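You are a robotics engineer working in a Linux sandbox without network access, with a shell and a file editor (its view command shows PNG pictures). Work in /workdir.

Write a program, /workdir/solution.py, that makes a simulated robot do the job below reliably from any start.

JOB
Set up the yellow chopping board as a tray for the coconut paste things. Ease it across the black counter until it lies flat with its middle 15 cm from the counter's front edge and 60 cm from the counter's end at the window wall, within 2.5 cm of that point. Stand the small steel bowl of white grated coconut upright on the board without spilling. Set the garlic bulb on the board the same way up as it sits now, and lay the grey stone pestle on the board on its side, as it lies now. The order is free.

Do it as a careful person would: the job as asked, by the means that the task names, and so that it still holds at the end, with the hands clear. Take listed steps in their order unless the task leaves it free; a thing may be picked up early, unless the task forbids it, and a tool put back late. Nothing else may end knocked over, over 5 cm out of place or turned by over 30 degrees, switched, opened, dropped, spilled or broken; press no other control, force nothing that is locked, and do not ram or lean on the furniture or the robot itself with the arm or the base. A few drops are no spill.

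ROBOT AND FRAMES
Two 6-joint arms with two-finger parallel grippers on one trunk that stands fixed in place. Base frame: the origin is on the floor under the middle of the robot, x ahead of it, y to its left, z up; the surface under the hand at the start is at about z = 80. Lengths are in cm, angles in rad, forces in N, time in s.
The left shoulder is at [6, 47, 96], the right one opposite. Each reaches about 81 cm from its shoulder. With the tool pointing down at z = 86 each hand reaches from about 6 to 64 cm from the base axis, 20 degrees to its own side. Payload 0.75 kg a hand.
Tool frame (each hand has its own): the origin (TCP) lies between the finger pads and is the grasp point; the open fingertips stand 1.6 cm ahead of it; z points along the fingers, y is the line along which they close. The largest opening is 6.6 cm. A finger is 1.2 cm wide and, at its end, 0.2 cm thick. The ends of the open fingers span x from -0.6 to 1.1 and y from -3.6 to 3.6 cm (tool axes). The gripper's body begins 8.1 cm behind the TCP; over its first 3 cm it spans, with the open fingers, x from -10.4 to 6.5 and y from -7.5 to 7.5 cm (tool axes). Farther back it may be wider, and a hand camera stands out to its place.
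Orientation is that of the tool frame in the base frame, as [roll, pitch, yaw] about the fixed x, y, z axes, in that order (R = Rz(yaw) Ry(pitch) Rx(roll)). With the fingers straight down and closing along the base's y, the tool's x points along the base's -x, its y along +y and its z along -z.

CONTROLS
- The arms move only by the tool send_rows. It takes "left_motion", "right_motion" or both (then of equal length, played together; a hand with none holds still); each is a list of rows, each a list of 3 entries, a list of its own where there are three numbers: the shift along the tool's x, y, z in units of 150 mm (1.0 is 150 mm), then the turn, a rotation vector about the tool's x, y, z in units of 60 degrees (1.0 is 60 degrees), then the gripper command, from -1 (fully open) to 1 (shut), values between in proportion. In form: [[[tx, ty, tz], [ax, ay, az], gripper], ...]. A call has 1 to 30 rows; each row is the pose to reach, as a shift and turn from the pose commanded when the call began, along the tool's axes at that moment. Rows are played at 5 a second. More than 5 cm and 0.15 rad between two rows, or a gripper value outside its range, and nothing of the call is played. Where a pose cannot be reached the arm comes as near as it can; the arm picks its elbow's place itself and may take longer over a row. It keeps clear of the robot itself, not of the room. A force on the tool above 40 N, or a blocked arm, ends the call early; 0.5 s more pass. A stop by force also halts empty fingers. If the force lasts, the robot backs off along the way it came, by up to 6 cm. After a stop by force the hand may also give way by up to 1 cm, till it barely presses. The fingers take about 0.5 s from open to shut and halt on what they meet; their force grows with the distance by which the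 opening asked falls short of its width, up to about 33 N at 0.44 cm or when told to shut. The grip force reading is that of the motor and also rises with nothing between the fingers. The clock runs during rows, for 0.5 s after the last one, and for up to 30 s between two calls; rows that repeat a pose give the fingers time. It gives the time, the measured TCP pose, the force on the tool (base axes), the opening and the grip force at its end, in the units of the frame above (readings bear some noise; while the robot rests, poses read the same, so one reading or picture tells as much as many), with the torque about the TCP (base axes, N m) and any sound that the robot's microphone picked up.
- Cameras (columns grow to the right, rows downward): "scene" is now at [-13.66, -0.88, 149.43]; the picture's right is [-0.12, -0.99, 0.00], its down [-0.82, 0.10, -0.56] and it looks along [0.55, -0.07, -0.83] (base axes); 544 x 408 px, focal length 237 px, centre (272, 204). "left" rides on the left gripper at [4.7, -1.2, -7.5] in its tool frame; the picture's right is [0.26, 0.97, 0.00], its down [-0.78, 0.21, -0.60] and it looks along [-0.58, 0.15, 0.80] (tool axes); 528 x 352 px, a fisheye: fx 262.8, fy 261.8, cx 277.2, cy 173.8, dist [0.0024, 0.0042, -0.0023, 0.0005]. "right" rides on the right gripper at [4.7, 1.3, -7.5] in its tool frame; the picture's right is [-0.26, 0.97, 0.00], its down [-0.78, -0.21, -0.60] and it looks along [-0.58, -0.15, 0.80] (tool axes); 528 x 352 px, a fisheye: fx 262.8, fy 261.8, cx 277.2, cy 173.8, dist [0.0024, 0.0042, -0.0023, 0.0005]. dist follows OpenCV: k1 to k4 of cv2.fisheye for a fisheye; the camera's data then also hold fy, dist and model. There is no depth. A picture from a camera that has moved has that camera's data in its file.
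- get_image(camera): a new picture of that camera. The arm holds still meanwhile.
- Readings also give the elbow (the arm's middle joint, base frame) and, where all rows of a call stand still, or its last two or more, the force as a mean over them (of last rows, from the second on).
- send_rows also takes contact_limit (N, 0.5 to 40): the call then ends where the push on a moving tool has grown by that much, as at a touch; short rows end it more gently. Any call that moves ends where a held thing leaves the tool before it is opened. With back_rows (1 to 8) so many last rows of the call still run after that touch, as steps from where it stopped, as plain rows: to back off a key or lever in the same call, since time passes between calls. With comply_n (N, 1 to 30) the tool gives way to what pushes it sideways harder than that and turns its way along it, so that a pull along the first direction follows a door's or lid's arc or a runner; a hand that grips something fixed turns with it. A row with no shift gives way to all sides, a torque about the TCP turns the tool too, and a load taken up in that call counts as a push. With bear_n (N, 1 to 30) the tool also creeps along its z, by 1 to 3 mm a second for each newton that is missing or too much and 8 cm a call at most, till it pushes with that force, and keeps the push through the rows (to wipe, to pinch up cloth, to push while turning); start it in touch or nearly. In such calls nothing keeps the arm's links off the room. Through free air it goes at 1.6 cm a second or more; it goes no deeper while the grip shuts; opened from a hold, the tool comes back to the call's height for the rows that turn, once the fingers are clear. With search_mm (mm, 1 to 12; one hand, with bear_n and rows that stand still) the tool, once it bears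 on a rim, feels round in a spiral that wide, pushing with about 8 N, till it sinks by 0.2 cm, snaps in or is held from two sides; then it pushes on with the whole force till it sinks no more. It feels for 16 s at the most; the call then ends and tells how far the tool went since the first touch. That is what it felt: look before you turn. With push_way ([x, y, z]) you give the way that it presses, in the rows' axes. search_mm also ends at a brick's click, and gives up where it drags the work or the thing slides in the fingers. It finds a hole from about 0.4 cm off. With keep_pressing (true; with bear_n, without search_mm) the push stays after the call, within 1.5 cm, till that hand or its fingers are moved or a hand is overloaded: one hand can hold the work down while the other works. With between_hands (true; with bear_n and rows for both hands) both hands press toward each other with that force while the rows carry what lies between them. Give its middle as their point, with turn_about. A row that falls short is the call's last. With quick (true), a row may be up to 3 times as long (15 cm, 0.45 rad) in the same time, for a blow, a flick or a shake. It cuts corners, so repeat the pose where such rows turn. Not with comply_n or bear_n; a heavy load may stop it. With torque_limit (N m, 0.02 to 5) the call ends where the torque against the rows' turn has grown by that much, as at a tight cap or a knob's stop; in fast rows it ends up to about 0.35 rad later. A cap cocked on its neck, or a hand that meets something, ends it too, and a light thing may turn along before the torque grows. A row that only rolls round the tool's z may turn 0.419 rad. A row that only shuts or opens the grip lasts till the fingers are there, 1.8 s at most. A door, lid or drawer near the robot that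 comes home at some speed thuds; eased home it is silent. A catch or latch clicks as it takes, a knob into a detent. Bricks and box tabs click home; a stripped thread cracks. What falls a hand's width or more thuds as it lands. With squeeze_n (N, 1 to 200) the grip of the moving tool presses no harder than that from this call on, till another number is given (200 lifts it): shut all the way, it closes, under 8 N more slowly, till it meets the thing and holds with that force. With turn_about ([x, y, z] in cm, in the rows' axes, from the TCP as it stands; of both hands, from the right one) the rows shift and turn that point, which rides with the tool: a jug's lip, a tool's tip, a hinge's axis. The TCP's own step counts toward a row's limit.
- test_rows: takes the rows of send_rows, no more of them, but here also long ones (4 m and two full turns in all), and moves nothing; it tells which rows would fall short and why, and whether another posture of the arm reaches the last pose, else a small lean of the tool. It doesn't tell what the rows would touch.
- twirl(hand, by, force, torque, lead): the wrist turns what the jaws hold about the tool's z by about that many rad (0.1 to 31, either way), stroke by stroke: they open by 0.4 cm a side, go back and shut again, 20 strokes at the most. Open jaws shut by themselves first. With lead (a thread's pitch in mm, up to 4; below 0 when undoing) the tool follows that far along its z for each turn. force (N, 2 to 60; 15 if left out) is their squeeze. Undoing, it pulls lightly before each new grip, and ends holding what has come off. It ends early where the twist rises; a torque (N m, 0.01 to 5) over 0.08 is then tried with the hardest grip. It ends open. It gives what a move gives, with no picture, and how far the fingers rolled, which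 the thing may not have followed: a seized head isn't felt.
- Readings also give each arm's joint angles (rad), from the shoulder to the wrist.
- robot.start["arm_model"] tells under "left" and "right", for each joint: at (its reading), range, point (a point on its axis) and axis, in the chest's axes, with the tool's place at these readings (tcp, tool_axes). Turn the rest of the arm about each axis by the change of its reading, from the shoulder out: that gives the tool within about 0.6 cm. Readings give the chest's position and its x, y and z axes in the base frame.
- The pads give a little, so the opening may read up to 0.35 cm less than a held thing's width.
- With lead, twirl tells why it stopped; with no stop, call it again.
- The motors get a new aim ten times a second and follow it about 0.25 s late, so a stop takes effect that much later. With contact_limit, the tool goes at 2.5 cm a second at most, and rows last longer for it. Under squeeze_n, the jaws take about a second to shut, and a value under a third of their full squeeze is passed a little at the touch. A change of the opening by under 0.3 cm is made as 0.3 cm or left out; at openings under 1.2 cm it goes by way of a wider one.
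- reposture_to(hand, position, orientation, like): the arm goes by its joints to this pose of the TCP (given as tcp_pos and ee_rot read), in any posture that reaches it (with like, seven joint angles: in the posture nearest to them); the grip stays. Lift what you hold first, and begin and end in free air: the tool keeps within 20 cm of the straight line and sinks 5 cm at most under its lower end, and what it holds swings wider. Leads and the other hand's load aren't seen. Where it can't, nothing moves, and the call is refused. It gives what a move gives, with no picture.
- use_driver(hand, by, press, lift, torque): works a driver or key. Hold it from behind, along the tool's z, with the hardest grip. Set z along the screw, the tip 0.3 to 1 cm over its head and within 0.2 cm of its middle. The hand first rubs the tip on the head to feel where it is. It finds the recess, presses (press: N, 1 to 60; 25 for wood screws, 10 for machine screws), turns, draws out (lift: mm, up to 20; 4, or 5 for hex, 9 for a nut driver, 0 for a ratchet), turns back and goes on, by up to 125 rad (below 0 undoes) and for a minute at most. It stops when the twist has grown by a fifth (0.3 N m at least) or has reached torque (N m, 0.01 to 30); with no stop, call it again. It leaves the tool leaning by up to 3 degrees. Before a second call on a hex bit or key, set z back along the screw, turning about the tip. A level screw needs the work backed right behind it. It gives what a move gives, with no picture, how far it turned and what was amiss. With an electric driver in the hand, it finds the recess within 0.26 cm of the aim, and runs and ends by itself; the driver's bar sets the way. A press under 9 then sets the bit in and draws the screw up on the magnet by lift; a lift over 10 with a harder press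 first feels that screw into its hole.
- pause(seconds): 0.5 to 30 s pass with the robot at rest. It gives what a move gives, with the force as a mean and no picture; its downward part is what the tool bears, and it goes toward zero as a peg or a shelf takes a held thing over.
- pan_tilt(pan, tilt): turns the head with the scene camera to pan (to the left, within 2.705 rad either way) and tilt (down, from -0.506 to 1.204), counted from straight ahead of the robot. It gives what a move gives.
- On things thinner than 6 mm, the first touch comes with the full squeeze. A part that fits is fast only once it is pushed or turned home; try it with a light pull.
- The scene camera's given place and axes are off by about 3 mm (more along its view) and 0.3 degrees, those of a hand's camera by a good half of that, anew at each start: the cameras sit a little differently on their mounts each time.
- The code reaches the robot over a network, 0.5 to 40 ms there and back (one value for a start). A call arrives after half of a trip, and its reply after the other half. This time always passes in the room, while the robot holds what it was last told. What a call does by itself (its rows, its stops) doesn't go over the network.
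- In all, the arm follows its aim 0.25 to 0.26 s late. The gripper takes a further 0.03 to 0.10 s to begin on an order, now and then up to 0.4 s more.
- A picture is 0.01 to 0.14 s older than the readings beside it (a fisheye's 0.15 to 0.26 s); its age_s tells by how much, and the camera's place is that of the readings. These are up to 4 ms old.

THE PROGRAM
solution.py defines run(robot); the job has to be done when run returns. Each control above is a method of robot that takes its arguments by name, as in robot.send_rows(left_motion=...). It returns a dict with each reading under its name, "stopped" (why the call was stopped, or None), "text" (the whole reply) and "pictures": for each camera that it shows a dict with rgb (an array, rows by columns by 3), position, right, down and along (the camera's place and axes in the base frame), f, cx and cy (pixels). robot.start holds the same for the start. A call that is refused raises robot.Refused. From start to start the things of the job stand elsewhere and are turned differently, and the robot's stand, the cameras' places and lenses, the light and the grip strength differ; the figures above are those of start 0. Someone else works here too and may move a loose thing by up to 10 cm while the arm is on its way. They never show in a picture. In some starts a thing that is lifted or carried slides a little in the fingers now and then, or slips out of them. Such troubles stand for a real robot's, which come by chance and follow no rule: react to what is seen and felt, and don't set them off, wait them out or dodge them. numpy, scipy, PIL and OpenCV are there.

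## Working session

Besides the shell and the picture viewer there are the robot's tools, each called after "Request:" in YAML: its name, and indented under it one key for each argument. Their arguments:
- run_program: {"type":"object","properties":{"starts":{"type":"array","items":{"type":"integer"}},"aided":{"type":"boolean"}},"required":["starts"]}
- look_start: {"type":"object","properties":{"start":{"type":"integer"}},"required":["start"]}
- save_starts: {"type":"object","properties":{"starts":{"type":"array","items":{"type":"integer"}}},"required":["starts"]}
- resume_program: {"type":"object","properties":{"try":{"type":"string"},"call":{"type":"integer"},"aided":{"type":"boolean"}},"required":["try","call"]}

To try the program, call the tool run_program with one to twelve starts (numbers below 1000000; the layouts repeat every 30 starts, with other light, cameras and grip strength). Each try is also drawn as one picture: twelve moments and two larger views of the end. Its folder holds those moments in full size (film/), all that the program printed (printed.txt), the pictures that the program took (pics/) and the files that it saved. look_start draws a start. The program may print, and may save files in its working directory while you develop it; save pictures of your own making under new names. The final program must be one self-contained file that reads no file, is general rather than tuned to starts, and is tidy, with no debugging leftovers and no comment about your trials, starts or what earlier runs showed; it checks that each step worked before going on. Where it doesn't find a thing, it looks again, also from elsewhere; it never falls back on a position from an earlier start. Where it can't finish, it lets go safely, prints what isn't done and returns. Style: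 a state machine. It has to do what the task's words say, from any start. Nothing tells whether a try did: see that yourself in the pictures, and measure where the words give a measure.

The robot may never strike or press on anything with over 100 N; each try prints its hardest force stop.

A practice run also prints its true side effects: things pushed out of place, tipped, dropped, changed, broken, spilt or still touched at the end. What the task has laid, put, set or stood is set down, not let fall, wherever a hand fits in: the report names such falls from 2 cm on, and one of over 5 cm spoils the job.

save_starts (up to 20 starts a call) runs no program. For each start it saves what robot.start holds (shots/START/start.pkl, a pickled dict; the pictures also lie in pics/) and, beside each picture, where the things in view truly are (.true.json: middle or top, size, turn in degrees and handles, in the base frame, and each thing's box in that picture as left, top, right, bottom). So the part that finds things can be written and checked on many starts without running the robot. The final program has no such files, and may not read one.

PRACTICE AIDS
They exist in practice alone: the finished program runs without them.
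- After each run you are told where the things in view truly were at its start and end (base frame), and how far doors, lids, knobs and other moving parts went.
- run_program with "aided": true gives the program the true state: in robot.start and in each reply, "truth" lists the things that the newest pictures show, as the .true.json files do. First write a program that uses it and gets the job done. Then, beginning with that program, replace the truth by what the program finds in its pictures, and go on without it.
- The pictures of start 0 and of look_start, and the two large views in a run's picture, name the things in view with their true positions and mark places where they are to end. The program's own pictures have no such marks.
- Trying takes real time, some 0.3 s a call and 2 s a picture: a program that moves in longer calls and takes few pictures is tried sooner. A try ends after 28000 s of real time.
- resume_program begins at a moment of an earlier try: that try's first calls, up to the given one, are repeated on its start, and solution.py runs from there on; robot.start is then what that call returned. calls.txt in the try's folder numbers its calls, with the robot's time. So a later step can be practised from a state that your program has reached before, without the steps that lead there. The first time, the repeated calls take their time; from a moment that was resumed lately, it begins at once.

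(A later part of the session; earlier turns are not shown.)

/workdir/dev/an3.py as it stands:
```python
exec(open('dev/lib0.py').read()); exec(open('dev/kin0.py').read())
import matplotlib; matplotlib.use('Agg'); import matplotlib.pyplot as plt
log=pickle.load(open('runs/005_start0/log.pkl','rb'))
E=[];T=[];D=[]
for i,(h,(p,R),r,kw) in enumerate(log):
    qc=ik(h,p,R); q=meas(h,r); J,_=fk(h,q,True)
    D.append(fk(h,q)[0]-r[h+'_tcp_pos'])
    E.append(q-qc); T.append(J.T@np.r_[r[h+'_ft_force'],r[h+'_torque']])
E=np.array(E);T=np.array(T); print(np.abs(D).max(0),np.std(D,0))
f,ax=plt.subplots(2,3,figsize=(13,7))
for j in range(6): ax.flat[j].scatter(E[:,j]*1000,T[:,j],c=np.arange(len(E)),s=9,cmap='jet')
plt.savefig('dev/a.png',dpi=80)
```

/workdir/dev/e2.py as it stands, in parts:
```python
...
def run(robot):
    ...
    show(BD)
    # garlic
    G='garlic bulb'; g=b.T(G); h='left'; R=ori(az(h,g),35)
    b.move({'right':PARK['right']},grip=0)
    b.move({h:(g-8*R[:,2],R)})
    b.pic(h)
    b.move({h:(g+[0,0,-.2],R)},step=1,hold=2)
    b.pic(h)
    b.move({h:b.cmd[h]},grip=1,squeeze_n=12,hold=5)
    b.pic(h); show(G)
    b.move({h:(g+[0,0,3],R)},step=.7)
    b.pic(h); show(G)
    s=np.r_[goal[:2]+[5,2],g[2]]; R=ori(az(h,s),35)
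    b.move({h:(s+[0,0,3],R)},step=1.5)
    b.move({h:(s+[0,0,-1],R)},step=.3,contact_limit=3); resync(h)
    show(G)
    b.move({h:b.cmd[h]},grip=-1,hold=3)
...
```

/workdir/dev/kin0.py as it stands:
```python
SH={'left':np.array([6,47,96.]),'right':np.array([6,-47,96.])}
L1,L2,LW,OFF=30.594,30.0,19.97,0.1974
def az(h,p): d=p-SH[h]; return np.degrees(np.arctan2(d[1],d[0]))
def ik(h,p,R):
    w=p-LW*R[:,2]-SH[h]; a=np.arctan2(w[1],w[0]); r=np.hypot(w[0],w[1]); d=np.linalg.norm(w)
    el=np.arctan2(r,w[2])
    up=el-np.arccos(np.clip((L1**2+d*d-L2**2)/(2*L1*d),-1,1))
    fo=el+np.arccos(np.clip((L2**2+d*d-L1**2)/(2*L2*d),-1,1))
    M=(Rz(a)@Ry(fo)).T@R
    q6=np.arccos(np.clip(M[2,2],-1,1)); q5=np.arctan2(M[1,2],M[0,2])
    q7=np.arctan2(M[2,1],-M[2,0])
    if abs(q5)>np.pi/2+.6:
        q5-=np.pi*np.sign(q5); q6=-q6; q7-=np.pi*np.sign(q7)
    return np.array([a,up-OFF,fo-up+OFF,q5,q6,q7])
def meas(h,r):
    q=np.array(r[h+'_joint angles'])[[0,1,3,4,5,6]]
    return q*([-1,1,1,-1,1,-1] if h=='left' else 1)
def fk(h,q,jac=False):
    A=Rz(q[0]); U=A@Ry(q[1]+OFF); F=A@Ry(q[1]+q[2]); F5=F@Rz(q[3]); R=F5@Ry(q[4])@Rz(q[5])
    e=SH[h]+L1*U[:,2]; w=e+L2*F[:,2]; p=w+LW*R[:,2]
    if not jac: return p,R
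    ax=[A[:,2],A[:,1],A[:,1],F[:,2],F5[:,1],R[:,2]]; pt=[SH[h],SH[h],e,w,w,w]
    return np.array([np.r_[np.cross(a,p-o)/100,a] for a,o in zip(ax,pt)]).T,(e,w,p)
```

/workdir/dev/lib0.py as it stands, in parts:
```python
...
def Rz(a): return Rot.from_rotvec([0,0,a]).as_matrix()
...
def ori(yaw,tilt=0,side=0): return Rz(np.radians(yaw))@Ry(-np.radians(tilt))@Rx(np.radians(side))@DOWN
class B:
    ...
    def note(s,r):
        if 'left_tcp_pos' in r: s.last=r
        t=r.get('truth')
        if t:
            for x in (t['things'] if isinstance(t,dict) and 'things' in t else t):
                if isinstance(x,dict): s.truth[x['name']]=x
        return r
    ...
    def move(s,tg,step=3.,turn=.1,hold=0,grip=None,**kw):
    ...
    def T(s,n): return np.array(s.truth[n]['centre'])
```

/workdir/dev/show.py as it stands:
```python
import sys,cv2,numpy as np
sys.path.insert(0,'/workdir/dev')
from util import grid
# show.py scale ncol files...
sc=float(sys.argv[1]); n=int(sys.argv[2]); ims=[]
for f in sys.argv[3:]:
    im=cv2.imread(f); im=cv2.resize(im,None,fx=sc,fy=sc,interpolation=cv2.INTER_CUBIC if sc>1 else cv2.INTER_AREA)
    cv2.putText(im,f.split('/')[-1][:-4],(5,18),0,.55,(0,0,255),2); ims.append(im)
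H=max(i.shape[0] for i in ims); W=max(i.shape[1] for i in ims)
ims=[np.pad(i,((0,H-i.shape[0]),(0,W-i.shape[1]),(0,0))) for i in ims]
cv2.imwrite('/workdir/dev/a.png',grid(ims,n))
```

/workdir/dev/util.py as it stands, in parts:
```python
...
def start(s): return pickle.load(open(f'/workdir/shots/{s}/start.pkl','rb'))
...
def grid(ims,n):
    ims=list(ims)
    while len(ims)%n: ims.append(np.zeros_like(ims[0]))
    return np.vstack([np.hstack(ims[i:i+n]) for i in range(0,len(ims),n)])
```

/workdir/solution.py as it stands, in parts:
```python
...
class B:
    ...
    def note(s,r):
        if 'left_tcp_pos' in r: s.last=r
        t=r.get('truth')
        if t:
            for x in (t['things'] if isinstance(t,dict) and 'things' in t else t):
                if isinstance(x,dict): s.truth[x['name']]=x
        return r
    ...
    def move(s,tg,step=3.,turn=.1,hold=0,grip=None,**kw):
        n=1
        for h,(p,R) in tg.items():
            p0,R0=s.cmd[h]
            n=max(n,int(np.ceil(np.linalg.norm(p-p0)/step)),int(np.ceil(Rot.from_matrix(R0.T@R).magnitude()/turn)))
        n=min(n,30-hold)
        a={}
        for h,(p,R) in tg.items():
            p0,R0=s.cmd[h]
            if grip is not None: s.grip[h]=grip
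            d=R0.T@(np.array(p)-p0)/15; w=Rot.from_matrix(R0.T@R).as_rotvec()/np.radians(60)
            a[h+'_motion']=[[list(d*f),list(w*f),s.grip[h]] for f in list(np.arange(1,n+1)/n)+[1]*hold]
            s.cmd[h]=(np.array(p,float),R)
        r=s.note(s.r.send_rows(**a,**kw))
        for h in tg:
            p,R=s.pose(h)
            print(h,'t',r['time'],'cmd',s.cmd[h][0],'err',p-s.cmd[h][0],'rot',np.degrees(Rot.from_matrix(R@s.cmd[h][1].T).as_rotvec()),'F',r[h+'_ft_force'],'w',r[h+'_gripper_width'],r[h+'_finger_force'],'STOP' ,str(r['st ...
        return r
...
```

View /workdir/dev/a.png

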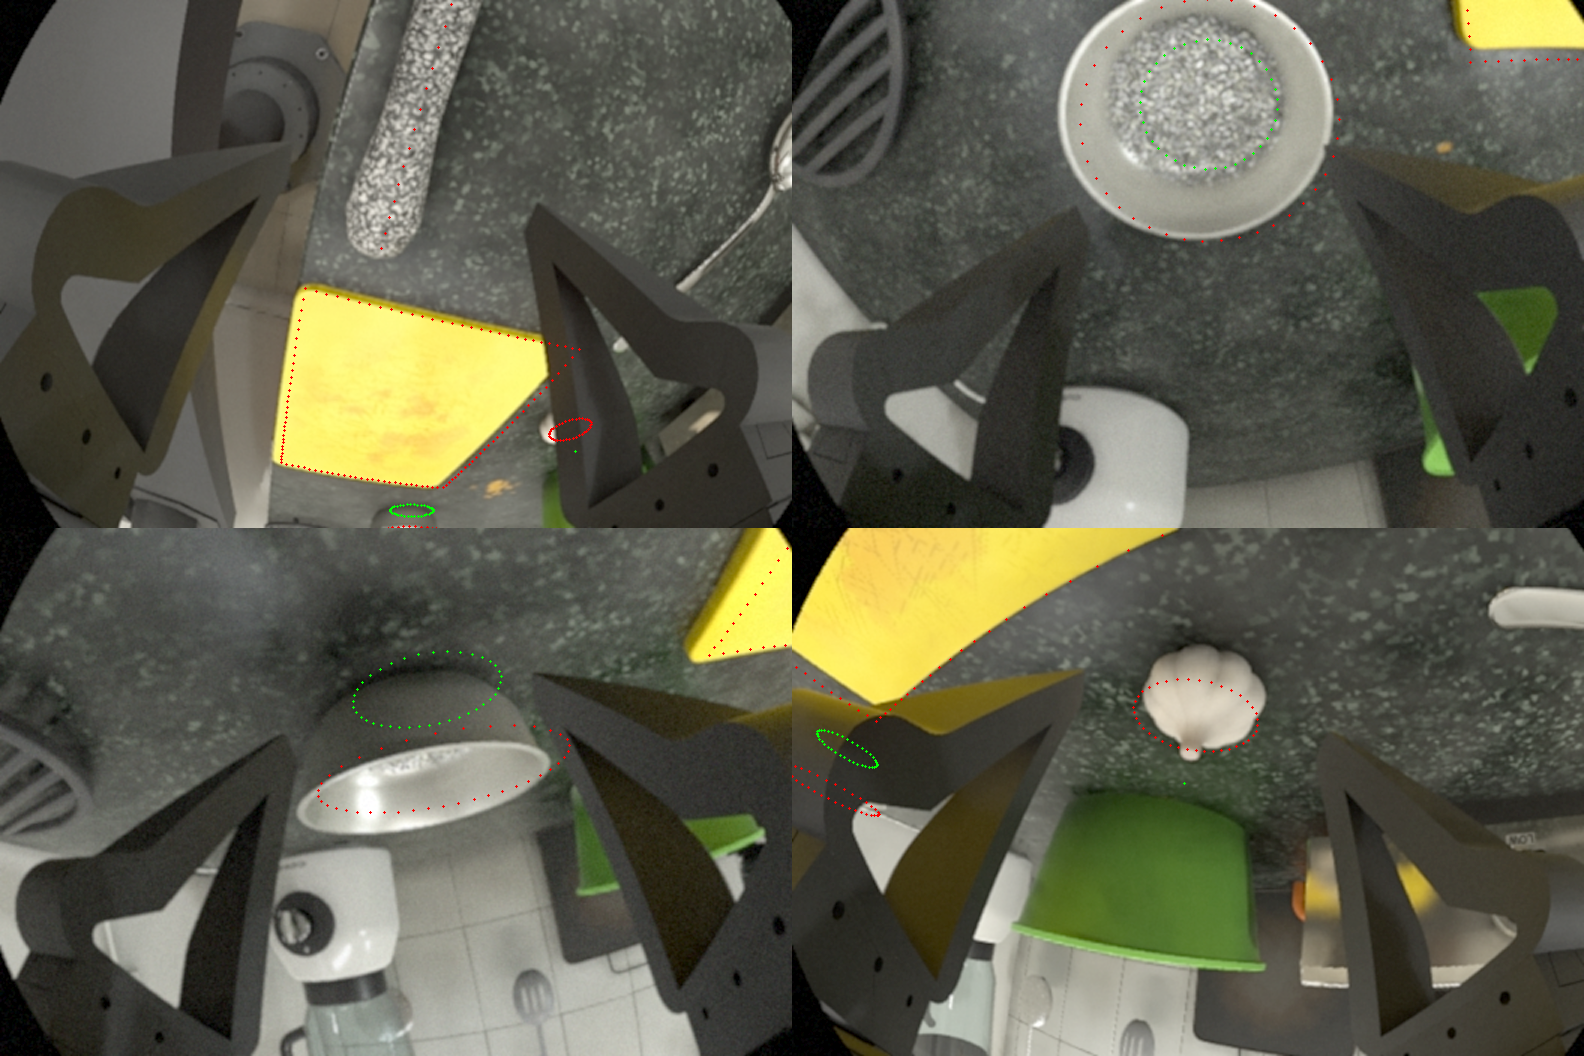

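```bash
cd /workdir; cat >> dev/util.py <<'E'
def scatter(x,y,c=None,title='',W=400,H=280):
    im=np.full((H,W,3),255,np.uint8); x=np.asarray(x,float); y=np.asarray(y,float)
    x0,x1,y0,y1=x.min(),x.max(),y.min(),y.max()
    c=np.arange(len(x)) if c is None else np.asarray(c,float)
    col=cv2.applyColorMap((255*(c-c.min())/(np.ptp(c)+1e-9)).astype(np.uint8)[:,None],cv2.COLORMAP_JET)[:,0]
    X=lambda v:int(40+(W-50)*(v-x0)/(x1-x0+1e-9)); Y=lambda v:int(H-20-(H-40)*(v-y0)/(y1-y0+1e-9))
    for v in np.linspace(x0,x1,5): cv2.line(im,(X(v),20),(X(v),H-20),(225,)*3); cv2.putText(im,'%.3g'%v,(X(v)-18,H-5),0,.38,(0,0,0))
    for v in np.linspace(y0,y1,5): cv2.line(im,(40,Y(v)),(W-10,Y(v)),(225,)*3); cv2.putText(im,'%.3g'%v,(0,Y(v)+4),0,.38,(0,0,0))
    for a,b,k in zip(x,y,col): cv2.circle(im,(X(a),Y(b)),2,tuple(map(int,k)),-1)
    cv2.putText(im,title,(50,13),0,.45,(0,0,0)); return im
E
sed -i '/matplotlib/d;/plt\./d;/ax.flat/d' dev/an3.py; cat >> dev/an3.py <<'E'
import sys; sys.path.insert(0,'dev'); from util import *
cv2.imwrite('dev/a.png',grid([scatter(E[:,j]*1000,T[:,j],title=f'j{j} e vs tau') for j in range(6)],3))
E
python3 dev/an3.py
```

```text
[0.09 0.08 0.12] [0.03 0.03 0.04]
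```

View /workdir/dev/a.png

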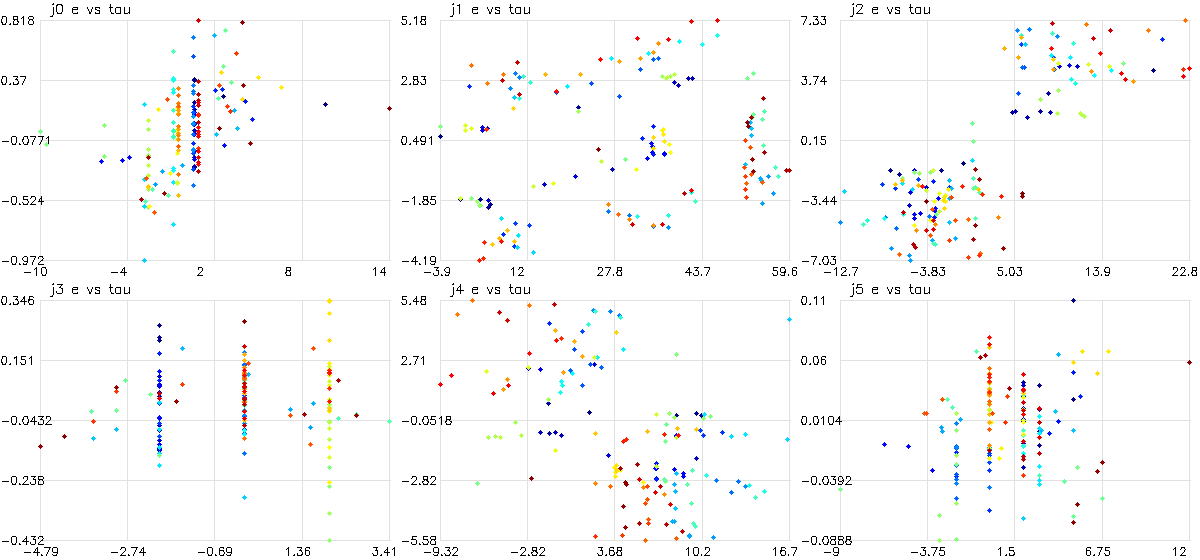

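```bash
cd /workdir; cat > dev/e4.py <<'E'
def run(robot):
    b=B(robot); log=[]
    import builtins,io,contextlib
    rng=np.random.default_rng(int(robot.start['pictures']['scene']['f']*10))
    for h,sg in (('left',1),('right',-1)):
        p,R=np.array([32,sg*47,102.]),ori(0)
        b.note(robot.reposture_to(hand=h,position=list(p),orientation=list(Rot.from_matrix(R).as_euler('xyz')))); b.cmd[h]=(p,R)
    for rr,t in ((28,0),(38,0),(46,10),(54,10),(60,20),(66,35),(71,45)):
        tg={}
        for h,sg in (('left',1),('right',-1)):
            a=-sg*(rng.uniform(10,30) if rr<50 else 40 if rr>65 else 35); p=SH[h]+Rz(np.radians(a))@[rr,0,-2.+(4 if rr>65 else 0)]
            tg[h]=(p,ori(a,t))
        if rr>65: tg={'right':tg['right'],'left':(SH['left']+Rz(np.radians(-33))@[rr-2,0,6.],ori(-33,t))}
        q={h:ik(h,*tg[h]) for h in tg}
        with contextlib.redirect_stdout(io.StringIO()):
            b.move(tg)
            for k,(d,st) in enumerate([(-1,.5),(1,.5),(-1,2),(1,2),(-.3,.5),(-.5,.5),(.8,.5)]):
                for h in tg: q[h]=q[h]+d*np.array([.04,.08,-.07,.04,.06,.05])
                r=b.move({h:fk(h,q[h]) for h in tg},step=st)
                for h in tg: log.append((h,q[h],meas(h,r),d,st,rr,r[h+'_ft_force'],r[h+'_torque']))
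    pickle.dump(log,open('log.pkl','wb'))
E
cat dev/lib0.py dev/kin0.py dev/e4.py > solution.py
```

```text
(no output)
```

Request:
run_program:
  starts: [1,2,3,4]
  aided: true

```text
start 1: the program ran to its end; ended at 85 s after 58 calls; force stops 0; side effects: none; picture: runs/006_start1/film.png
truly, at the start (base frame, cm): yellow chopping board middle [40.2, 10.3, 80.4], turned 0.0 degrees; counter front strip top [43.0, 40.0, 80.0], turned -90.0 degrees; coconut bowl middle [61.9, -29.3, 82.1], turned -61.0 degrees; garlic bulb middle [61.0, 2.5, 82.1], turned 146.0 degrees; pestle middle [41.1, 32.4, 81.9], turned -31.0 degrees; serving spoon middle [60.1, 30.0, 81.1], turned 86.0 degrees; right burner knob middle [70.7, 20.6, 86.8], turned to 0.0 degrees (shut 0.0, open 180.0); trivet middle [41.1, -49.0, 80.9], turned -90.0 degrees
truly, at the end (base frame, cm): yellow chopping board middle [40.2, 10.3, 80.4], turned 0.0 degrees; counter front strip top [43.0, 40.0, 80.0], turned -90.0 degrees; coconut bowl middle [61.9, -29.3, 82.1], turned -61.0 degrees; garlic bulb middle [61.0, 2.5, 82.1], turned 146.0 degrees; pestle middle [41.1, 32.4, 81.9], turned -31.0 degrees; right burner knob middle [70.7, 20.6, 86.8], turned to 0.0 degrees (shut 0.0, open 180.0); green plastic basin middle [76.6, -7.5, 85.6], turned -90.0 degrees; potato middle [78.8, -4.5, 82.5], turned -70.0 degrees; black cooking pot middle [87.4, 19.3, 100.2], turned -20.0 degrees; steel pot lid middle [87.4, 19.3, 107.4], turned -90.0 degrees; brass burner cap middle [87.6, 21.0, 93.3], turned -90.0 degrees; pan support middle [87.6, 21.0, 93.2], turned -90.0 degrees; serving spoon middle [60.1, 30.0, 81.1], turned 86.0 degrees; small steel bowl middle [77.1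, 43.4, 93.3], turned -90.0 degrees; iron griddle middle [103.5, -4.9, 94.6], turned -90.0 degrees
truly, parts that move: right burner knob turns from 0 (shut) to 180 (open) degrees: 0 at the start, 0 to 0 on the way, 0 at the end; left burner knob turns from 0 (shut) to 180 (open) degrees: 0 at the start, 0 to 0 on the way, 0 at the end; grocery cupboard drawer slides from 0 (shut) to 595 (open) mm: 0 at the start, 0 to 0 on the way, 0 at the end

start 2: the program ran to its end; ended at 88 s after 58 calls; force stops 0; side effects: none; picture: runs/006_start2/film.png
truly, at the start (base frame, cm): yellow chopping board middle [37.8, -6.2, 80.4], turned 0.0 degrees; counter front strip top [43.0, 35.0, 80.0], turned -90.0 degrees; coconut bowl middle [49.4, -34.1, 82.1], turned -7.0 degrees; garlic bulb middle [54.4, -10.4, 82.1], turned 159.0 degrees; pestle middle [45.2, 22.1, 81.9], turned -177.0 degrees; trivet middle [39.6, -54.0, 80.9], turned -90.0 degrees; serving spoon middle [58.6, 25.0, 81.1], turned 86.0 degrees; right burner knob middle [70.7, 15.6, 86.8], turned to 0.0 degrees (shut 0.0, open 180.0)
truly, at the end (base frame, cm): yellow chopping board middle [37.8, -6.2, 80.4], turned 0.0 degrees; counter front strip top [43.0, 35.0, 80.0], turned -90.0 degrees; coconut bowl middle [49.4, -34.1, 82.1], turned -7.0 degrees; garlic bulb middle [54.4, -10.4, 82.1], turned 159.0 degrees; pestle middle [45.2, 22.1, 81.9], turned -177.0 degrees; right burner knob middle [70.7, 15.6, 86.8], turned to 0.0 degrees (shut 0.0, open 180.0); green plastic basin middle [75.1, -12.5, 85.6], turned -90.0 degrees; potato middle [77.3, -9.5, 82.5], turned -70.0 degrees; black cooking pot middle [87.4, 14.3, 100.2], turned -20.0 degrees; steel pot lid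 middle [87.4, 14.3, 107.4], turned -90.0 degrees; brass burner cap middle [87.6, 16.0, 93.3], turned -90.0 degrees; pan support middle [87.6, 16.0, 93.2], turned -90.0 degrees; serving spoon middle [58.6, 25.0, 81.1], turned 86.0 degrees; small steel bowl middle [77.1, 38.4, 93.3], turned -90.0 degrees; wooden spatula middle [77.4, 48.9, 99.5], turned 39.0 degrees; iron griddle middle [103.5, -9.9, 94.6], turned -90.0 degrees
truly, parts that move: right burner knob turns from 0 (shut) to 180 (open) degrees: 0 at the start, 0 to 0 on the way, 0 at the end; blender speed dial turns from 0 (shut) to 120 (open) degrees: 0 at the start, 0 to 0 on the way, 0 at the end; grocery cupboard drawer slides from 0 (shut) to 595 (open) mm: 0 at the start, 0 to 0 on the way, 0 at the end

start 3: the program ran to its end; ended at 85 s after 58 calls; force stops 2, the hardest at 40 N; side effects: none; picture: runs/006_start3/film.png
truly, at the start (base frame, cm): yellow chopping board middle [37.9, 5.8, 80.4], turned 0.0 degrees; counter front strip top [43.0, 40.0, 80.0], turned -90.0 degrees; coconut bowl middle [38.8, -28.8, 82.1], turned -145.0 degrees; garlic bulb middle [58.9, -10.0, 82.1], turned 97.0 degrees; pestle middle [45.8, 34.0, 81.9], turned -130.0 degrees; serving spoon middle [58.5, 30.0, 81.1], turned 86.0 degrees; right burner knob middle [70.7, 20.6, 86.8], turned to 0.0 degrees (shut 0.0, open 180.0)
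truly, at the end (base frame, cm): yellow chopping board middle [37.9, 5.8, 80.4], turned 0.0 degrees; counter front strip top [43.0, 40.0, 80.0], turned -90.0 degrees; coconut bowl middle [38.8, -28.8, 82.1], turned -145.0 degrees; garlic bulb middle [58.9, -10.0, 82.1], turned 97.0 degrees; pestle middle [45.8, 34.0, 81.9], turned -130.0 degrees; right burner knob middle [70.7, 20.6, 86.8], turned to 0.0 degrees (shut 0.0, open 180.0); green plastic basin middle [75.0, -7.5, 85.6], turned -90.0 degrees; black cooking pot middle [87.4, 19.3, 100.2], turned -20.0 degrees; brass burner cap middle [87.6, 21.0, 93.3], turned -90.0 degrees; pan support middle [87.6, 21.0, 93.2], turned -90.0 degrees; steel pot lid middle [87.4, 19.3, 107.4], turned -90.0 degrees; serving spoon middle [58.5, 30.0, 81.1], turned 86.0 degrees; small steel bowl middle [77.1, 43.4, 93.3], turned -90.0 degrees; iron griddle middle [103.5, -4.8, 94.6], turned -90.0 degrees; left burner knob middle [70.7, 55.0, 86.8], turned to 0.0 degrees (shut 0.0, open 180.0); wooden spatula middle [77.4, 53.9, 99.5], turned 39.0 degrees
truly, parts that move: right burner knob turns from 0 (shut) to 180 (open) degrees: 0 at the start, 0 to 0 on the way, 0 at the end; blender speed dial turns from 0 (shut) to 120 (open) degrees: 0 at the start, 0 to 0 on the way, 0 at the end; grocery cupboard drawer slides from 0 (shut) to 595 (open) mm: 0 at the start, 0 to 0 on the way, 0 at the end; left burner knob turns from 0 (shut) to 180 (open) degrees: 0 at the start, 0 to 0 on the way, 0 at the end

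start 4: the program ran to its end; ended at 85 s after 58 calls; force stops 0; side effects: none; picture: runs/006_start4/film.png
truly, at the start (base frame, cm): yellow chopping board middle [38.6, 10.2, 80.4], turned 0.0 degrees; counter front strip top [43.0, 40.0, 80.0], turned -90.0 degrees; coconut bowl middle [58.5, -29.8, 82.1], turned 115.0 degrees; garlic bulb middle [57.6, 6.7, 82.1], turned -152.0 degrees; pestle middle [44.8, 34.2, 81.9], turned -124.0 degrees; serving spoon middle [58.9, 30.0, 81.1], turned 86.0 degrees; right burner knob middle [70.7, 20.6, 86.8], turned to 0.0 degrees (shut 0.0, open 180.0); trivet middle [39.9, -49.0, 80.9], turned -90.0 degrees
truly, at the end (base frame, cm): yellow chopping board middle [38.6, 10.2, 80.4], turned 0.0 degrees; counter front strip top [43.0, 40.0, 80.0], turned -90.0 degrees; coconut bowl middle [58.5, -29.8, 82.1], turned 115.0 degrees; garlic bulb middle [57.6, 6.7, 82.1], turned -152.0 degrees; pestle middle [44.8, 34.2, 81.9], turned -124.0 degrees; right burner knob middle [70.7, 20.6, 86.8], turned to 0.0 degrees (shut 0.0, open 180.0); green plastic basin middle [75.4, -7.5, 85.6], turned -90.0 degrees; potato middle [77.6, -4.5, 82.5], turned -70.0 degrees; black cooking pot middle [87.4, 19.3, 100.2], turned -20.0 degrees; steel pot lid middle [87.4, 19.3, 107.4], turned -90.0 degrees; brass burner cap middle [87.6, 21.0, 93.3], turned -90.0 degrees; pan support middle [87.6, 21.0, 93.2], turned -90.0 degrees; serving spoon middle [58.9, 30.0, 81.1], turned 86.0 degrees; small steel bowl middle [77.1, 43.4, 93.3], turned -90.0 degrees; iron griddle middle [103.5, -4.8, 94.6], turned -90.0 degrees
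truly, parts that move: right burner knob turns from 0 (shut) to 180 (open) degrees: 0 at the start, 0 to 0 on the way, 0 at the end; left burner knob turns from 0 (shut) to 180 (open) degrees: 0 at the start, 0 to 0 on the way, 0 at the end; grocery cupboard drawer slides from 0 (shut) to 595 (open) mm: 0 at the start, 0 to 0 on the way, 0 at the end
```

```bash
cd /workdir; grep -v "send_rows$" runs/006_start3/calls.txt | cut -c1-250; cat > dev/an4.py <<'E'
exec(open('dev/lib0.py').read()); exec(open('dev/kin0.py').read())
np.set_printoptions(linewidth=200,formatter={'float':lambda x:f'{x:4.0f}'})
for j in (0,1,2,4):
  print('joint',j)
  for s in (1,2,3,4):
    log=pickle.load(open(f'runs/006_start{s}/log.pkl','rb'))
    for h in ('left','right'):
        if j!=1 and h=='right' and s>2: continue
        e=np.array([(l[2]-l[1])[j]*1000 for l in log if l[0]==h]).reshape(7,7)
        print(s,h[0],'back',e[:,[0,2,5]].mean(1),'fwd',e[:,[1,3,6]].mean(1), 'sd %.1f'%e[:,[0,2,5]].std(1).mean(), 'fast-slow %.1f %.1f'%((e[:,2]-e[:,0]).mean(),(e[:,3]-e[:,1]).mean()))
for s in (1,3):
    log=pickle.load(open(f'runs/006_start{s}/log.pkl','rb'))
    for h in ('left','right'): print(s,h,np.array([np.linalg.norm(l[6]) for l in log if l[0]==h]).reshape(7,7).max(1))
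E
python3 dev/an4.py
```

```text
1 1.6 s reposture_to
2 3.4 s reposture_to
joint 0
1 l back [   4    3    2    2    4    2    2] fwd [  -1   -3   -3   -1   -2   -3   -2] sd 1.3 fast-slow 0.6 0.0
1 r back [   3    3    3    3    1    2    2] fwd [  -4   -2   -2   -3   -4   -2   -2] sd 0.9 fast-slow -0.3 -0.4
2 l back [   1    2   -0    2    3    1    3] fwd [  -3   -3   -3   -3   -2   -2   -2] sd 1.1 fast-slow 1.0 -0.1
2 r back [   6    1    2    1    1    3    2] fwd [  -1   -3   -2   -3   -3   -2   -2] sd 1.0 fast-slow 1.3 -0.3
3 l back [   3    3    1    3    3    3   15] fwd [  -1   -2   -1   -2   -1   -2   14] sd 2.6 fast-slow 2.1 1.7
4 l back [   4    0    3    2    2    2    3] fwd [  -4   -4   -3   -3   -1   -3   -2] sd 0.8 fast-slow 1.3 -0.1
joint 1
1 l back [  29   39   44   53   54   55   62] fwd [  -0    2    4    5    7    8    9] sd 2.2 fast-slow 2.3 -0.6
1 r back [  29   37   44   50   54   56   58] fwd [  -0    2    7    6    6    8   10] sd 1.3 fast-slow 0.6 -0.7
2 l back [  30   37   43   49   55   54   59] fwd [  -1    2    3    6    8    8    7] sd 1.3 fast-slow 1.1 -1.7
2 r back [  27   38   41   47   52   55   56] fwd [   2    5    7    8    7   11    8] sd 1.9 fast-slow 2.1 -0.3
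3 l back [  30   38   46   52   55   59   79] fwd [  -2    1    2    7    8    7   60] sd 5.4 fast-slow 1.1 7.1
3 r back [  28   35   43   47   52   55   78] fwd [   1    1    7    7    6    7   64] sd 5.9 fast-slow 1.7 6.7
4 l back [  29   37   44   50   51   55   56] fwd [  -1    1    4    5    7    7    7] sd 1.5 fast-slow 1.0 1.4
4 r back [  29   37   42   50   55   53   57] fwd [   1    4    5    7    8   11    9] sd 1.1 fast-slow -1.0 -1.1
joint 2
1 l back [  -2   -5   -5   -6   -3   -3   -9] fwd [  12   12   11   10   12    9   10] sd 2.5 fast-slow -3.3 0.7
1 r back [  -6   -4   -7   -5   -7   -6   -5] fwd [  14   13    9   14   15   14   11] sd 2.2 fast-slow -1.4 0.9
2 l back [  -7   -5   -6   -5  -10   -8  -13] fwd [  14   15   16   17   13   15   17] sd 2.9 fast-slow -3.4 2.3
2 r back [  -6   -8   -5   -3   -7   -7   -5] fwd [  13   12   12   14   16   13   18] sd 2.3 fast-slow -3.1 0.9
3 l back [  -7   -4   -7   -4   -9   -7  -11] fwd [  12   15   14    7   11   16  -10] sd 3.9 fast-slow -1.6 -3.3
4 l back [  -4   -4   -6   -7    1   -6   -2] fwd [  12   13   11   16   12   13   13] sd 2.0 fast-slow -1.4 -3.4
joint 4
1 l back [   3    6    7   10    6    7   14] fwd [  -3   -5   -1   -1    0    3    1] sd 1.7 fast-slow 2.0 -1.3
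1 r back [   6    5    7   10   10   11   11] fwd [  -4   -4   -0   -2   -3    0    4] sd 2.0 fast-slow 2.6 2.4
2 l back [   7    6    8    7   11   11   15] fwd [  -4   -5   -5   -4   -1   -3   -3] sd 3.0 fast-slow 4.1 -0.3
2 r back [   6    6    6    5   10    9    9] fwd [  -2   -1   -1   -2   -5   -0   -2] sd 2.4 fast-slow 3.3 -1.6
3 l back [  10    8    9    7   14   12   22] fwd [  -2   -7   -4   -0   -1   -5   20] sd 3.9 fast-slow 2.0 4.3
4 l back [   6    6   10   11    5   10    9] fwd [  -5   -5   -2   -6   -1   -3   -4] sd 2.6 fast-slow 1.9 4.3
1 left [  14   16   18   25   29   30   34]
1 right [  14   16   19   24   29   31   38]
3 left [  15   17   19   25   29   31   33]
3 right [  14   17   19   24   30   35   36]
```

```bash
cd /workdir/runs/004_start0/pics; ls *left.png *right.png | tr '\n' ' '; python3 /workdir/dev/show.py 0.85 4 $(ls *left.png | sed -n '3p;5p;6p;7p;9p') $(ls *right.png | sed -n '2p;3p;4p;5p') $(ls *scene.png | tail -1)
```

```text
000_left.png 000_right.png 019_left.png 021_left.png 024_left.png 027_left.png 037_left.png 040_left.png 042_left.png 045_left.png 058_right.png 061_right.png 064_right.png 067_right.png 
```

View /workdir/dev/a.png

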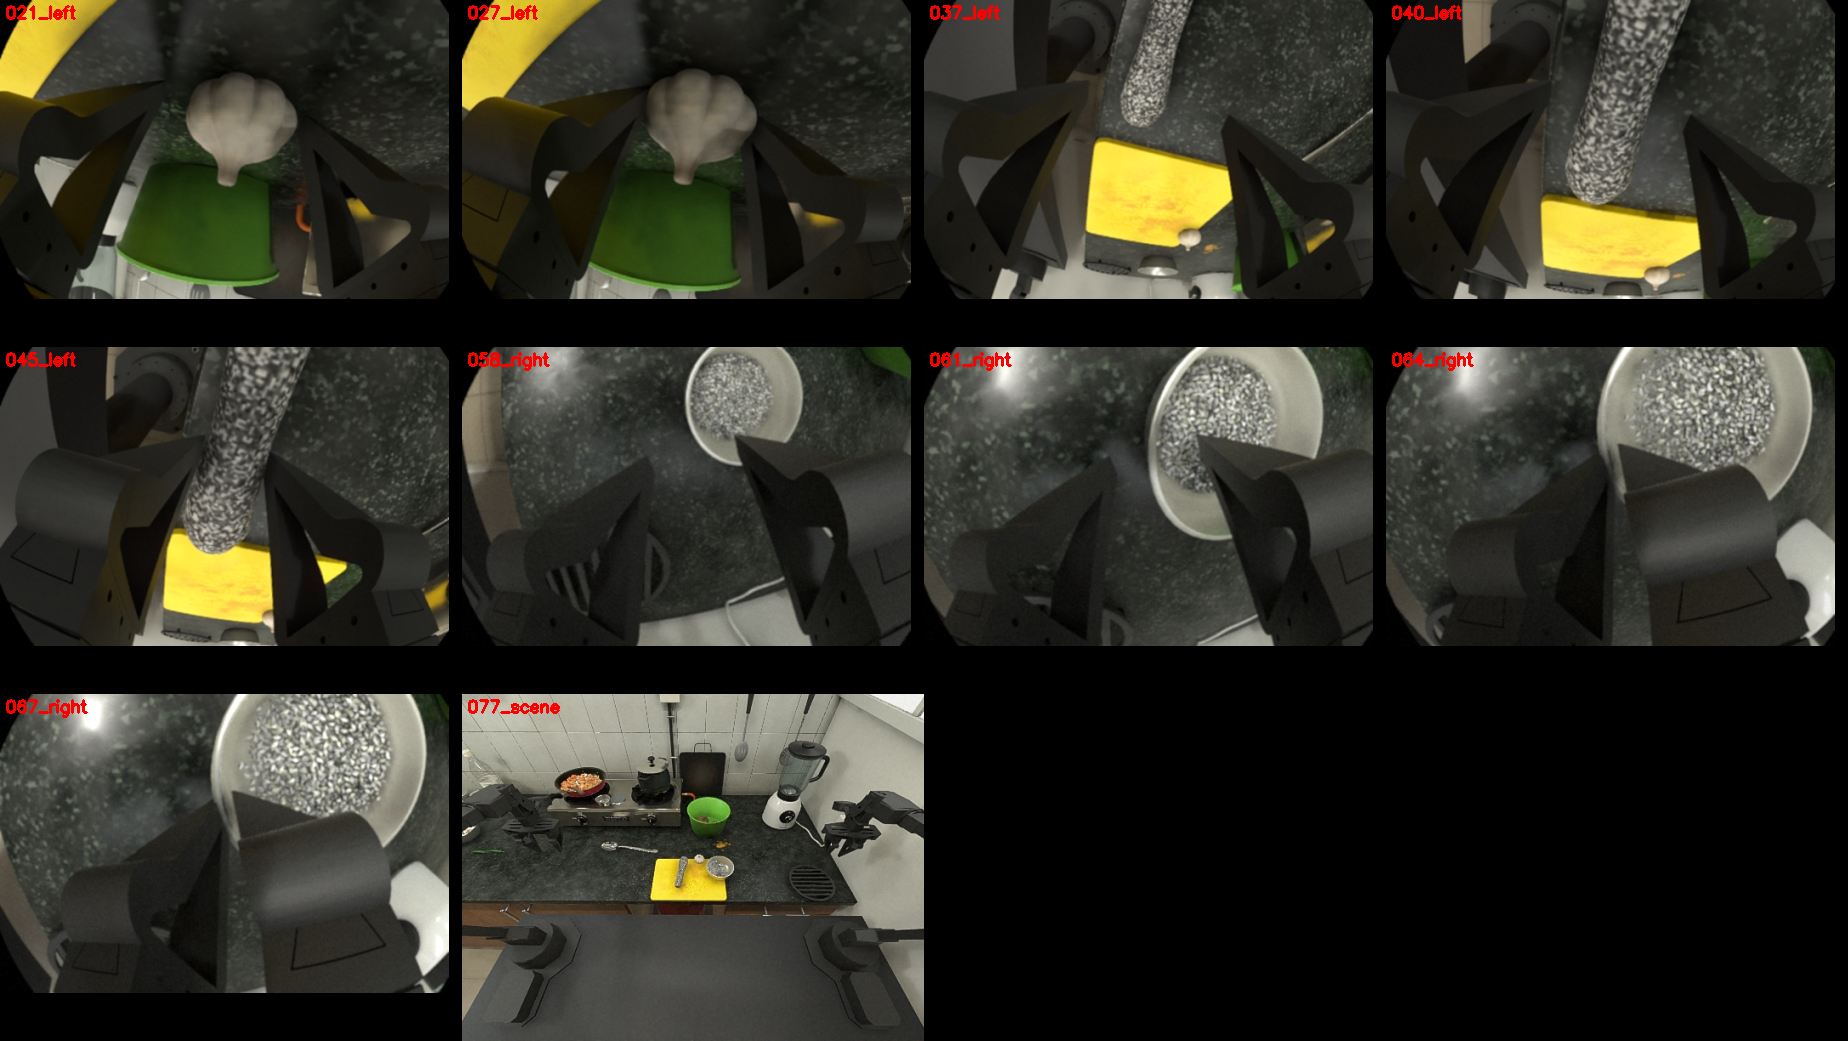

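```bash
mkdir -p /workdir/dev/src; cd /workdir/dev/src; cat > 00_head.py <<'E'
"""Set up the yellow chopping board as a tray: slide it to its place on the counter, then set the
garlic bulb, the pestle and the bowl of coconut on it.

Lengths are in cm and angles in rad, in the robot's base frame, unless a name says otherwise.
"""
import itertools
from collections import namedtuple

import cv2
import numpy as np
from scipy import ndimage
from scipy.optimize import least_squares
from scipy.spatial.transform import Rotation

COUNTER_Z = 80.0
BOARD_HALF = np.array([10.5, 15.0])
BOARD_THICKNESS = 0.9
BOARD_Z = COUNTER_Z + BOARD_THICKNESS
GOAL_FROM_FRONT = 15.0
GOAL_FROM_END = 60.0

UP = np.array([0.0, 0.0, 1.0])
FINGERS_DOWN = np.diag([-1.0, 1.0, -1.0])
FULL_OPENING = 6.6

Pose = namedtuple("Pose", "p R")


# ---------------------------------------------------------------- geometry

def rot_y(angle):
    c, s = np.cos(angle), np.sin(angle)
    return np.array([[c, 0.0, s], [0.0, 1.0, 0.0], [-s, 0.0, c]])


def rot_z(angle):
    c, s = np.cos(angle), np.sin(angle)
    return np.array([[c, -s, 0.0], [s, c, 0.0], [0.0, 0.0, 1.0]])


def rotation(vector):
    return Rotation.from_rotvec(vector).as_matrix()


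def turn_between(a, b):
    """The rotation vector, in the axes of orientation a, that leads to orientation b."""
    return Rotation.from_matrix(a.T @ b).as_rotvec()


def norm(v):
    return np.linalg.norm(v, axis=-1)


def unit(v):
    return v / np.maximum(norm(v), 1e-9)[..., None]


def heading(v):
    return np.arctan2(v[1], v[0])


def direction(angle):
    return np.array([np.cos(angle), np.sin(angle), 0.0])


def wrap(angle, period=2 * np.pi):
    return (angle + period / 2) % period - period / 2


def at_height(p, z):
    return np.array([p[0], p[1], z])


def shifted(pose, shift):
    return Pose(pose.p + shift, pose.R)


def backed_off(pose, distance):
    return shifted(pose, -distance * pose.R[:, 2])


def between(a, b, share):
    return Pose(a.p + share * (b.p - a.p), a.R @ rotation(share * turn_between(a.R, b.R)))


def leaning(towards, lean, spin=0.0):
    """A tool orientation with the fingers leaning from straight down towards a heading."""
    return rot_z(towards) @ rot_y(-lean) @ rot_z(spin) @ FINGERS_DOWN

E
cat > 10_arm.py <<'E'

# ---------------------------------------------------------------- arms

class Interrupted(Exception):
    """A move was stopped, or a step's check failed."""


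class Arm:
    """One arm. Its moves allow for the dead band that friction gives the soft joints.

    Joint vectors hold: heading, upper arm from the vertical, elbow bend, roll, pitch, spin.
    """

    STIFFNESS = np.array([100.0, 160.0, 160.0, np.inf, np.inf, np.inf])     # N m / rad
    MAX_ROWS = 30

    def __init__(self, robot, side):
        self.robot, self.side = robot, side
        model = robot.start["arm_model"][side]
        points = np.array(model["point"], float)
        self.shoulder = points[1] + robot.start["chest position"]
        self.upper = norm(points[3] - points[1])
        self.fore = norm(points[5] - points[3])
        self.hand = norm(model["tcp"] - points[5])
        self.rest = Pose(self.shoulder + [26.0, 0.0, 6.0], FINGERS_DOWN)
        self.read(robot.start)
        self.commanded = self.pose
        self.bias = np.zeros(6)
        self.opening = FULL_OPENING
        self.load = 0.0
        self.resting = False

    def read(self, reply):
        self.pose = Pose(np.array(reply[self.side + "_tcp_pos"], float),
                         Rotation.from_euler("xyz", reply[self.side + "_ee_rot"]).as_matrix())
        self.width = reply[self.side + "_gripper_width"]
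        self.last = reply  #DBG

    def bearing(self, p):
        return heading(p - self.shoulder)

    def stretch(self, pose):
        return norm(pose.p - self.hand * pose.R[:, 2] - self.shoulder)

    def joints(self, pose):
        wrist = pose.p - self.hand * pose.R[:, 2] - self.shoulder
        d, a, b = norm(wrist), self.upper, self.fore
        line = np.arctan2(norm(wrist[:2]), wrist[2])
        upper = line - np.arccos(np.clip((a * a + d * d - b * b) / (2 * a * d), -1, 1))
        fore = line + np.arccos(np.clip((b * b + d * d - a * a) / (2 * b * d), -1, 1))
        m = (rot_z(heading(wrist)) @ rot_y(fore)).T @ pose.R
        roll = wrap(np.arctan2(m[1, 2], m[0, 2]), np.pi)
        m = rot_z(-roll) @ m
        pitch, spin = np.arctan2(m[0, 2], m[2, 2]), np.arctan2(m[1, 0], m[1, 1])
        return np.array([heading(wrist), upper, fore - upper, roll, pitch, spin])

    def links(self, q):
        """The elbow's and the wrist's place and the tool's pose."""
        plane = rot_z(q[0])
        forearm = plane @ rot_y(q[1] + q[2])
        tool = forearm @ rot_z(q[3]) @ rot_y(q[4]) @ rot_z(q[5])
        elbow = self.shoulder + self.upper * (plane @ rot_y(q[1]))[:, 2]
        wrist = elbow + self.fore * forearm[:, 2]
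        return elbow, wrist, Pose(wrist + self.hand * tool[:, 2], tool)

    def dead_band(self, q, press=0.0):
        """Each joint's offset from its command while it moves forward, and while it moves back."""
        elbow, wrist, tool = self.links(q)
        out = norm((wrist - self.shoulder)[:2])
        forward = np.array([-2.5, 0.29 * out - 8.0, -6.0, 0.0, -2.5, 0.0]) / 1000
        back = np.array([2.5, out + 0.5, 13.0, 0.0, 8.0, 0.0]) / 1000
        levers = np.zeros(6)
        levers[1:3] = np.array([tool.p - self.shoulder, tool.p - elbow]) @ direction(q[0]) / 100
        sag = self.bias + (self.load - press) * levers / self.STIFFNESS
        return forward + sag, back + sag

    def move(self, *waypoints, speed=10.0, press=0.0, free=True):
        """Go through the waypoints at about that speed (cm/s), pressing down with that force (N).

        After a move in free air, what is left of the joints' error is taken into the next one.
        """
        path = self._sample([self.pose, *waypoints], speed)
        q = held = self.joints(self.pose)
        forward, back = self.dead_band(q, press)
        share = np.clip((q - self.joints(self.commanded) - forward) / (back - forward + 1e-9), 0, 1)
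        moved, commands = np.zeros(6, bool), []
        for pose in path:
            previous, q = q, self.joints(pose)
            moving = np.abs(q - held) > 0.0015
            new_share = np.where(moving, q < held, share)
            if abs(new_share[1] - share[1]) > 0.5:
                commands.append(self._command(previous, new_share, press))
            share, held, moved = new_share, np.where(moving, q, held), moved | moving
            commands.append(self._command(q, share, press))
        self._play(commands)
        if free:
            error = self.joints(self.pose) - q
            self.bias[:3] += 0.7 * np.where(moved, error, 0.0)[:3]
        debug('move', self.side, path[-1].p, 'err', self.pose.p - path[-1].p, 'bias', 1000 * self.bias[:3], 'w', self.width, 'F', self.last[self.side + '_ft_force'], self.last['time'])  #DBG

    def settle(self, pose, tolerance=0.25, speed=3.0):
        for _ in range(3):
            if norm(pose.p - self.pose.p) < tolerance:
                break
            self.move(pose, speed=speed)

    def relax(self):
        """Stop pushing: command the middle of each joint's dead band, where the arm stands."""
        self._play([self._command(self.joints(self.pose), 0.5, 0.0)] * 2)

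    def set_opening(self, opening, squeeze=None, rows=1):
        self.opening = opening
        options = {} if squeeze is None else {"squeeze_n": squeeze}
        self._play([self.commanded] * rows, **options)

    def go_to_rest(self):
        """Clear the scene camera's view. The last step is absolute, so the command is known anew."""
        if self.resting:
            return
        self.move(self.rest, speed=16.0)
        self.read(self.robot.reposture_to(
            hand=self.side, position=self.rest.p.tolist(),
            orientation=Rotation.from_matrix(self.rest.R).as_euler("xyz").tolist()))
        self.commanded, self.bias, self.resting = self.rest, np.zeros(6), True

    @staticmethod
    def _sample(poses, speed):
        """One pose a row along the polyline, easing in and out."""
        rows = [max(norm(b.p - a.p) / (speed / 5), norm(turn_between(a.R, b.R)) / 0.09, 0.01)
                for a, b in zip(poses, poses[1:])]
        ends = np.cumsum([0.0] + rows)
        steps = np.r_[0.4, 0.75, np.ones(max(int(np.ceil(ends[-1] - 2.0)), 0)), 0.6, 0.25]
        path = []
        for s in np.cumsum(steps) / steps.sum() * ends[-1]:
            i = min(np.searchsorted(ends, s) - 1, len(rows) - 1)
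            path.append(between(poses[i], poses[i + 1], (s - ends[i]) / rows[i]))
        return path

    def _command(self, q, share, press):
        forward, back = self.dead_band(q, press)
        return self.links(q - forward - share * (back - forward))[2]

    def _play(self, commands, **options):
        self.resting = False
        rows = []
        for a, b in zip([self.commanded, *commands], commands):
            parts = int(max(norm(b.p - a.p) / 4.8, norm(turn_between(a.R, b.R)) / 0.14)) + 1
            rows += [between(a, b, (i + 1) / parts) for i in range(parts)]
        grip = 1.0 - 2.0 * self.opening / FULL_OPENING
        for first in range(0, len(rows), self.MAX_ROWS):
            origin, batch = self.commanded, rows[first:first + self.MAX_ROWS]
            motion = [[(origin.R.T @ (row.p - origin.p) / 15.0).tolist(),
                       (turn_between(origin.R, row.R) / np.radians(60)).tolist(), grip]
                      for row in batch]
            reply = self.robot.send_rows(**{self.side + "_motion": motion}, **options)
            self.read(reply)
            self.commanded = batch[-1]
            debug_reply(reply, self.side)  #DBG
            if reply["stopped"]:
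                self.commanded = min([origin, *batch], key=lambda row: norm(row.p - self.pose.p))
                raise Interrupted(reply["stopped"])

E
cat > 90_debug.py <<'E'
import pickle  #DBG
np.set_printoptions(precision=2, suppress=True, linewidth=220)  #DBG
LOG = []; TRUTH = {}; NOTES = []  #DBG
def debug(*a):  #DBG
    NOTES.append(' '.join(str(np.round(x, 2)) if isinstance(x, (float, np.floating)) else str(x) for x in a))  #DBG
    open('notes.txt', 'a').write(NOTES[-1] + '\n')  #DBG
def debug_reply(reply, side):  #DBG
    if reply['stopped']: debug('STOPPED', reply['stopped'])  #DBG
    extra = [l for l in reply['text'].split('\n') if not l.startswith(('left', 'right', 'time', 'chest', 'head', 'stopped'))]  #DBG
    if extra: debug('TEXT', extra)  #DBG
def debug_picture(reply, camera, tag, arm=None, **more):  #DBG
    seen = {t['name']: t for t in reply.get('truth') or []}  #DBG
    TRUTH.update(seen)  #DBG
    LOG.append(dict(camera=camera, tag=tag, pic=reply['pictures'][camera], truth=dict(TRUTH), seen=list(seen), pose=arm and tuple(arm.pose), width=arm and arm.width, **more))  #DBG
    s = ' '.join(f"{n.split()[0][:4]}{seen[n]['centre']}y{seen[n]['yaw']:.0f}t{seen[n]['tilt']}" for n in ('yellow chopping board', 'garlic bulb', 'pestle', 'coconut bowl') if n in seen)  #DBG
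    debug('PIC', len(LOG) - 1, camera, tag, s)  #DBG
def debug_save():  #DBG
    pickle.dump(LOG, open('log.pkl', 'wb'))  #DBG
E
cat > /workdir/dev/build.py <<'E'
"""build.py [final] files...: concatenates dev/src into solution.py"""
import sys,glob,re
final='final' in sys.argv
files=[a for a in sys.argv[1:] if a.endswith('.py')] or sorted(glob.glob('/workdir/dev/src/[0-9]*.py'))
text=''.join(open(f).read() for f in files)
if final:
    text=''.join(l for l in text.splitlines(True) if '#DBG' not in l).rstrip()+'\n'
    text=re.sub(r'\n{4,}','\n\n\n',text)
open('/workdir/solution.py','w').write(text); compile(text,'solution.py','exec'); print(len(text.splitlines()),'lines')
E
cat > /workdir/dev/e5.py <<'E'
def run(robot):
    A={s:Arm(robot,s) for s in ('left','right')}
    def pic(c,tag,arm=None): debug_picture(robot.get_image(camera=c),c,tag,arm)
    T=lambda n:np.array(TRUTH[n]['centre'])
    for a in A.values(): a.go_to_rest()
    robot.pan_tilt(pan=0,tilt=0.85); pic('scene','survey')
    # bowl with several leans
    a=A['right']
    for lean in (4,12,20):
        w=T('coconut bowl'); b=a.bearing(w); R=leaning(b,np.radians(lean),-np.pi/2)
        g=Pose(w+[0,0,2.1]-5.3*direction(b)+0.5*R[:,2],R)
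        a.opening=4.0
        a.move(backed_off(g,9)); a.settle(backed_off(g,9)); pic('right','bowl far',a)
        a.move(g,speed=4); a.settle(g); pic('right','bowl at',a)
        a.set_opening(0,squeeze=20,rows=3); pic('right','bowl grip %d'%lean,a)
        a.load=1.0; up=shifted(a.pose,2.5*UP); a.move(up,speed=3); a.settle(up); pic('right','bowl up',a)
        a.move(shifted(g,-.8*UP),speed=2,free=False); pic('right','bowl down',a)
        a.load=0; a.relax(); a.set_opening(4.0); pic('right','bowl free',a)
        a.move(backed_off(a.pose,9),speed=5)
    a.go_to_rest()
    a=A['left']; p=T('pestle'); ax=unit((p-TRUTH['pestle']['handles'][0])*[1,1,0]); b=a.bearing(p)
    R=leaning(b+wrap(heading(ax)-b,np.pi),np.radians(15)); g=Pose(at_height(p+ax,82.2),R)
    a.move(backed_off(g,9)); a.settle(backed_off(g,9)); pic('left','pestle far',a)
    a.move(g,speed=4); a.settle(g); pic('left','pestle at',a)
    a.set_opening(0,squeeze=200,rows=3); pic('left','pestle grip',a)
    up=shifted(a.pose,3*UP); a.move(up,speed=3,free=False); pic('left','pestle up',a)
    a.load=3; a.move(up,speed=3); a.settle(up)
    bd=T('yellow chopping board'); s=Pose(at_height(bd+[0,7,0],up.p[2]),leaning(-.4,np.radians(15)))
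    a.move(between(up,s,.5),speed=6); a.move(s,speed=6); pic('left','pestle over',a)
    a.move(Pose(at_height(s.p,82.3),s.R),speed=2,free=False); pic('left','pestle down',a)
    a.load=0; a.relax(); a.set_opening(5.5); pic('left','pestle free',a)
    a.move(backed_off(a.pose,9),speed=5); a.go_to_rest(); pic('scene','survey')
    a=A['right']; goal=np.array(TRUTH['counter front strip']['top'])+[2,-45,0]
    R=leaning(a.bearing(bd),np.radians(25)); a.opening=0
    a.move(Pose(at_height(bd,92),R)); a.move(Pose(at_height(bd,84),R),speed=5)
    a.move(Pose(at_height(bd,81.6),R),speed=2,free=False)
    z=a.pose.p[2]; t=Pose(a.pose.p+(goal-bd)*[1,1,0],R)
    a.move(a.pose,press=6,free=False)
    a.move(between(a.pose,t,.5),press=6,speed=3,free=False); pic('scene','drag')
    a.move(t,press=6,speed=3,free=False); pic('scene','drag')
    a.relax(); a.move(shifted(a.pose,8*UP),speed=4); a.go_to_rest(); pic('scene','survey')
    debug_save()
E
cd /workdir; python3 dev/build.py dev/src/00_head.py dev/src/10_arm.py dev/src/90_debug.py dev/e5.py
```

```text
311 lines
```

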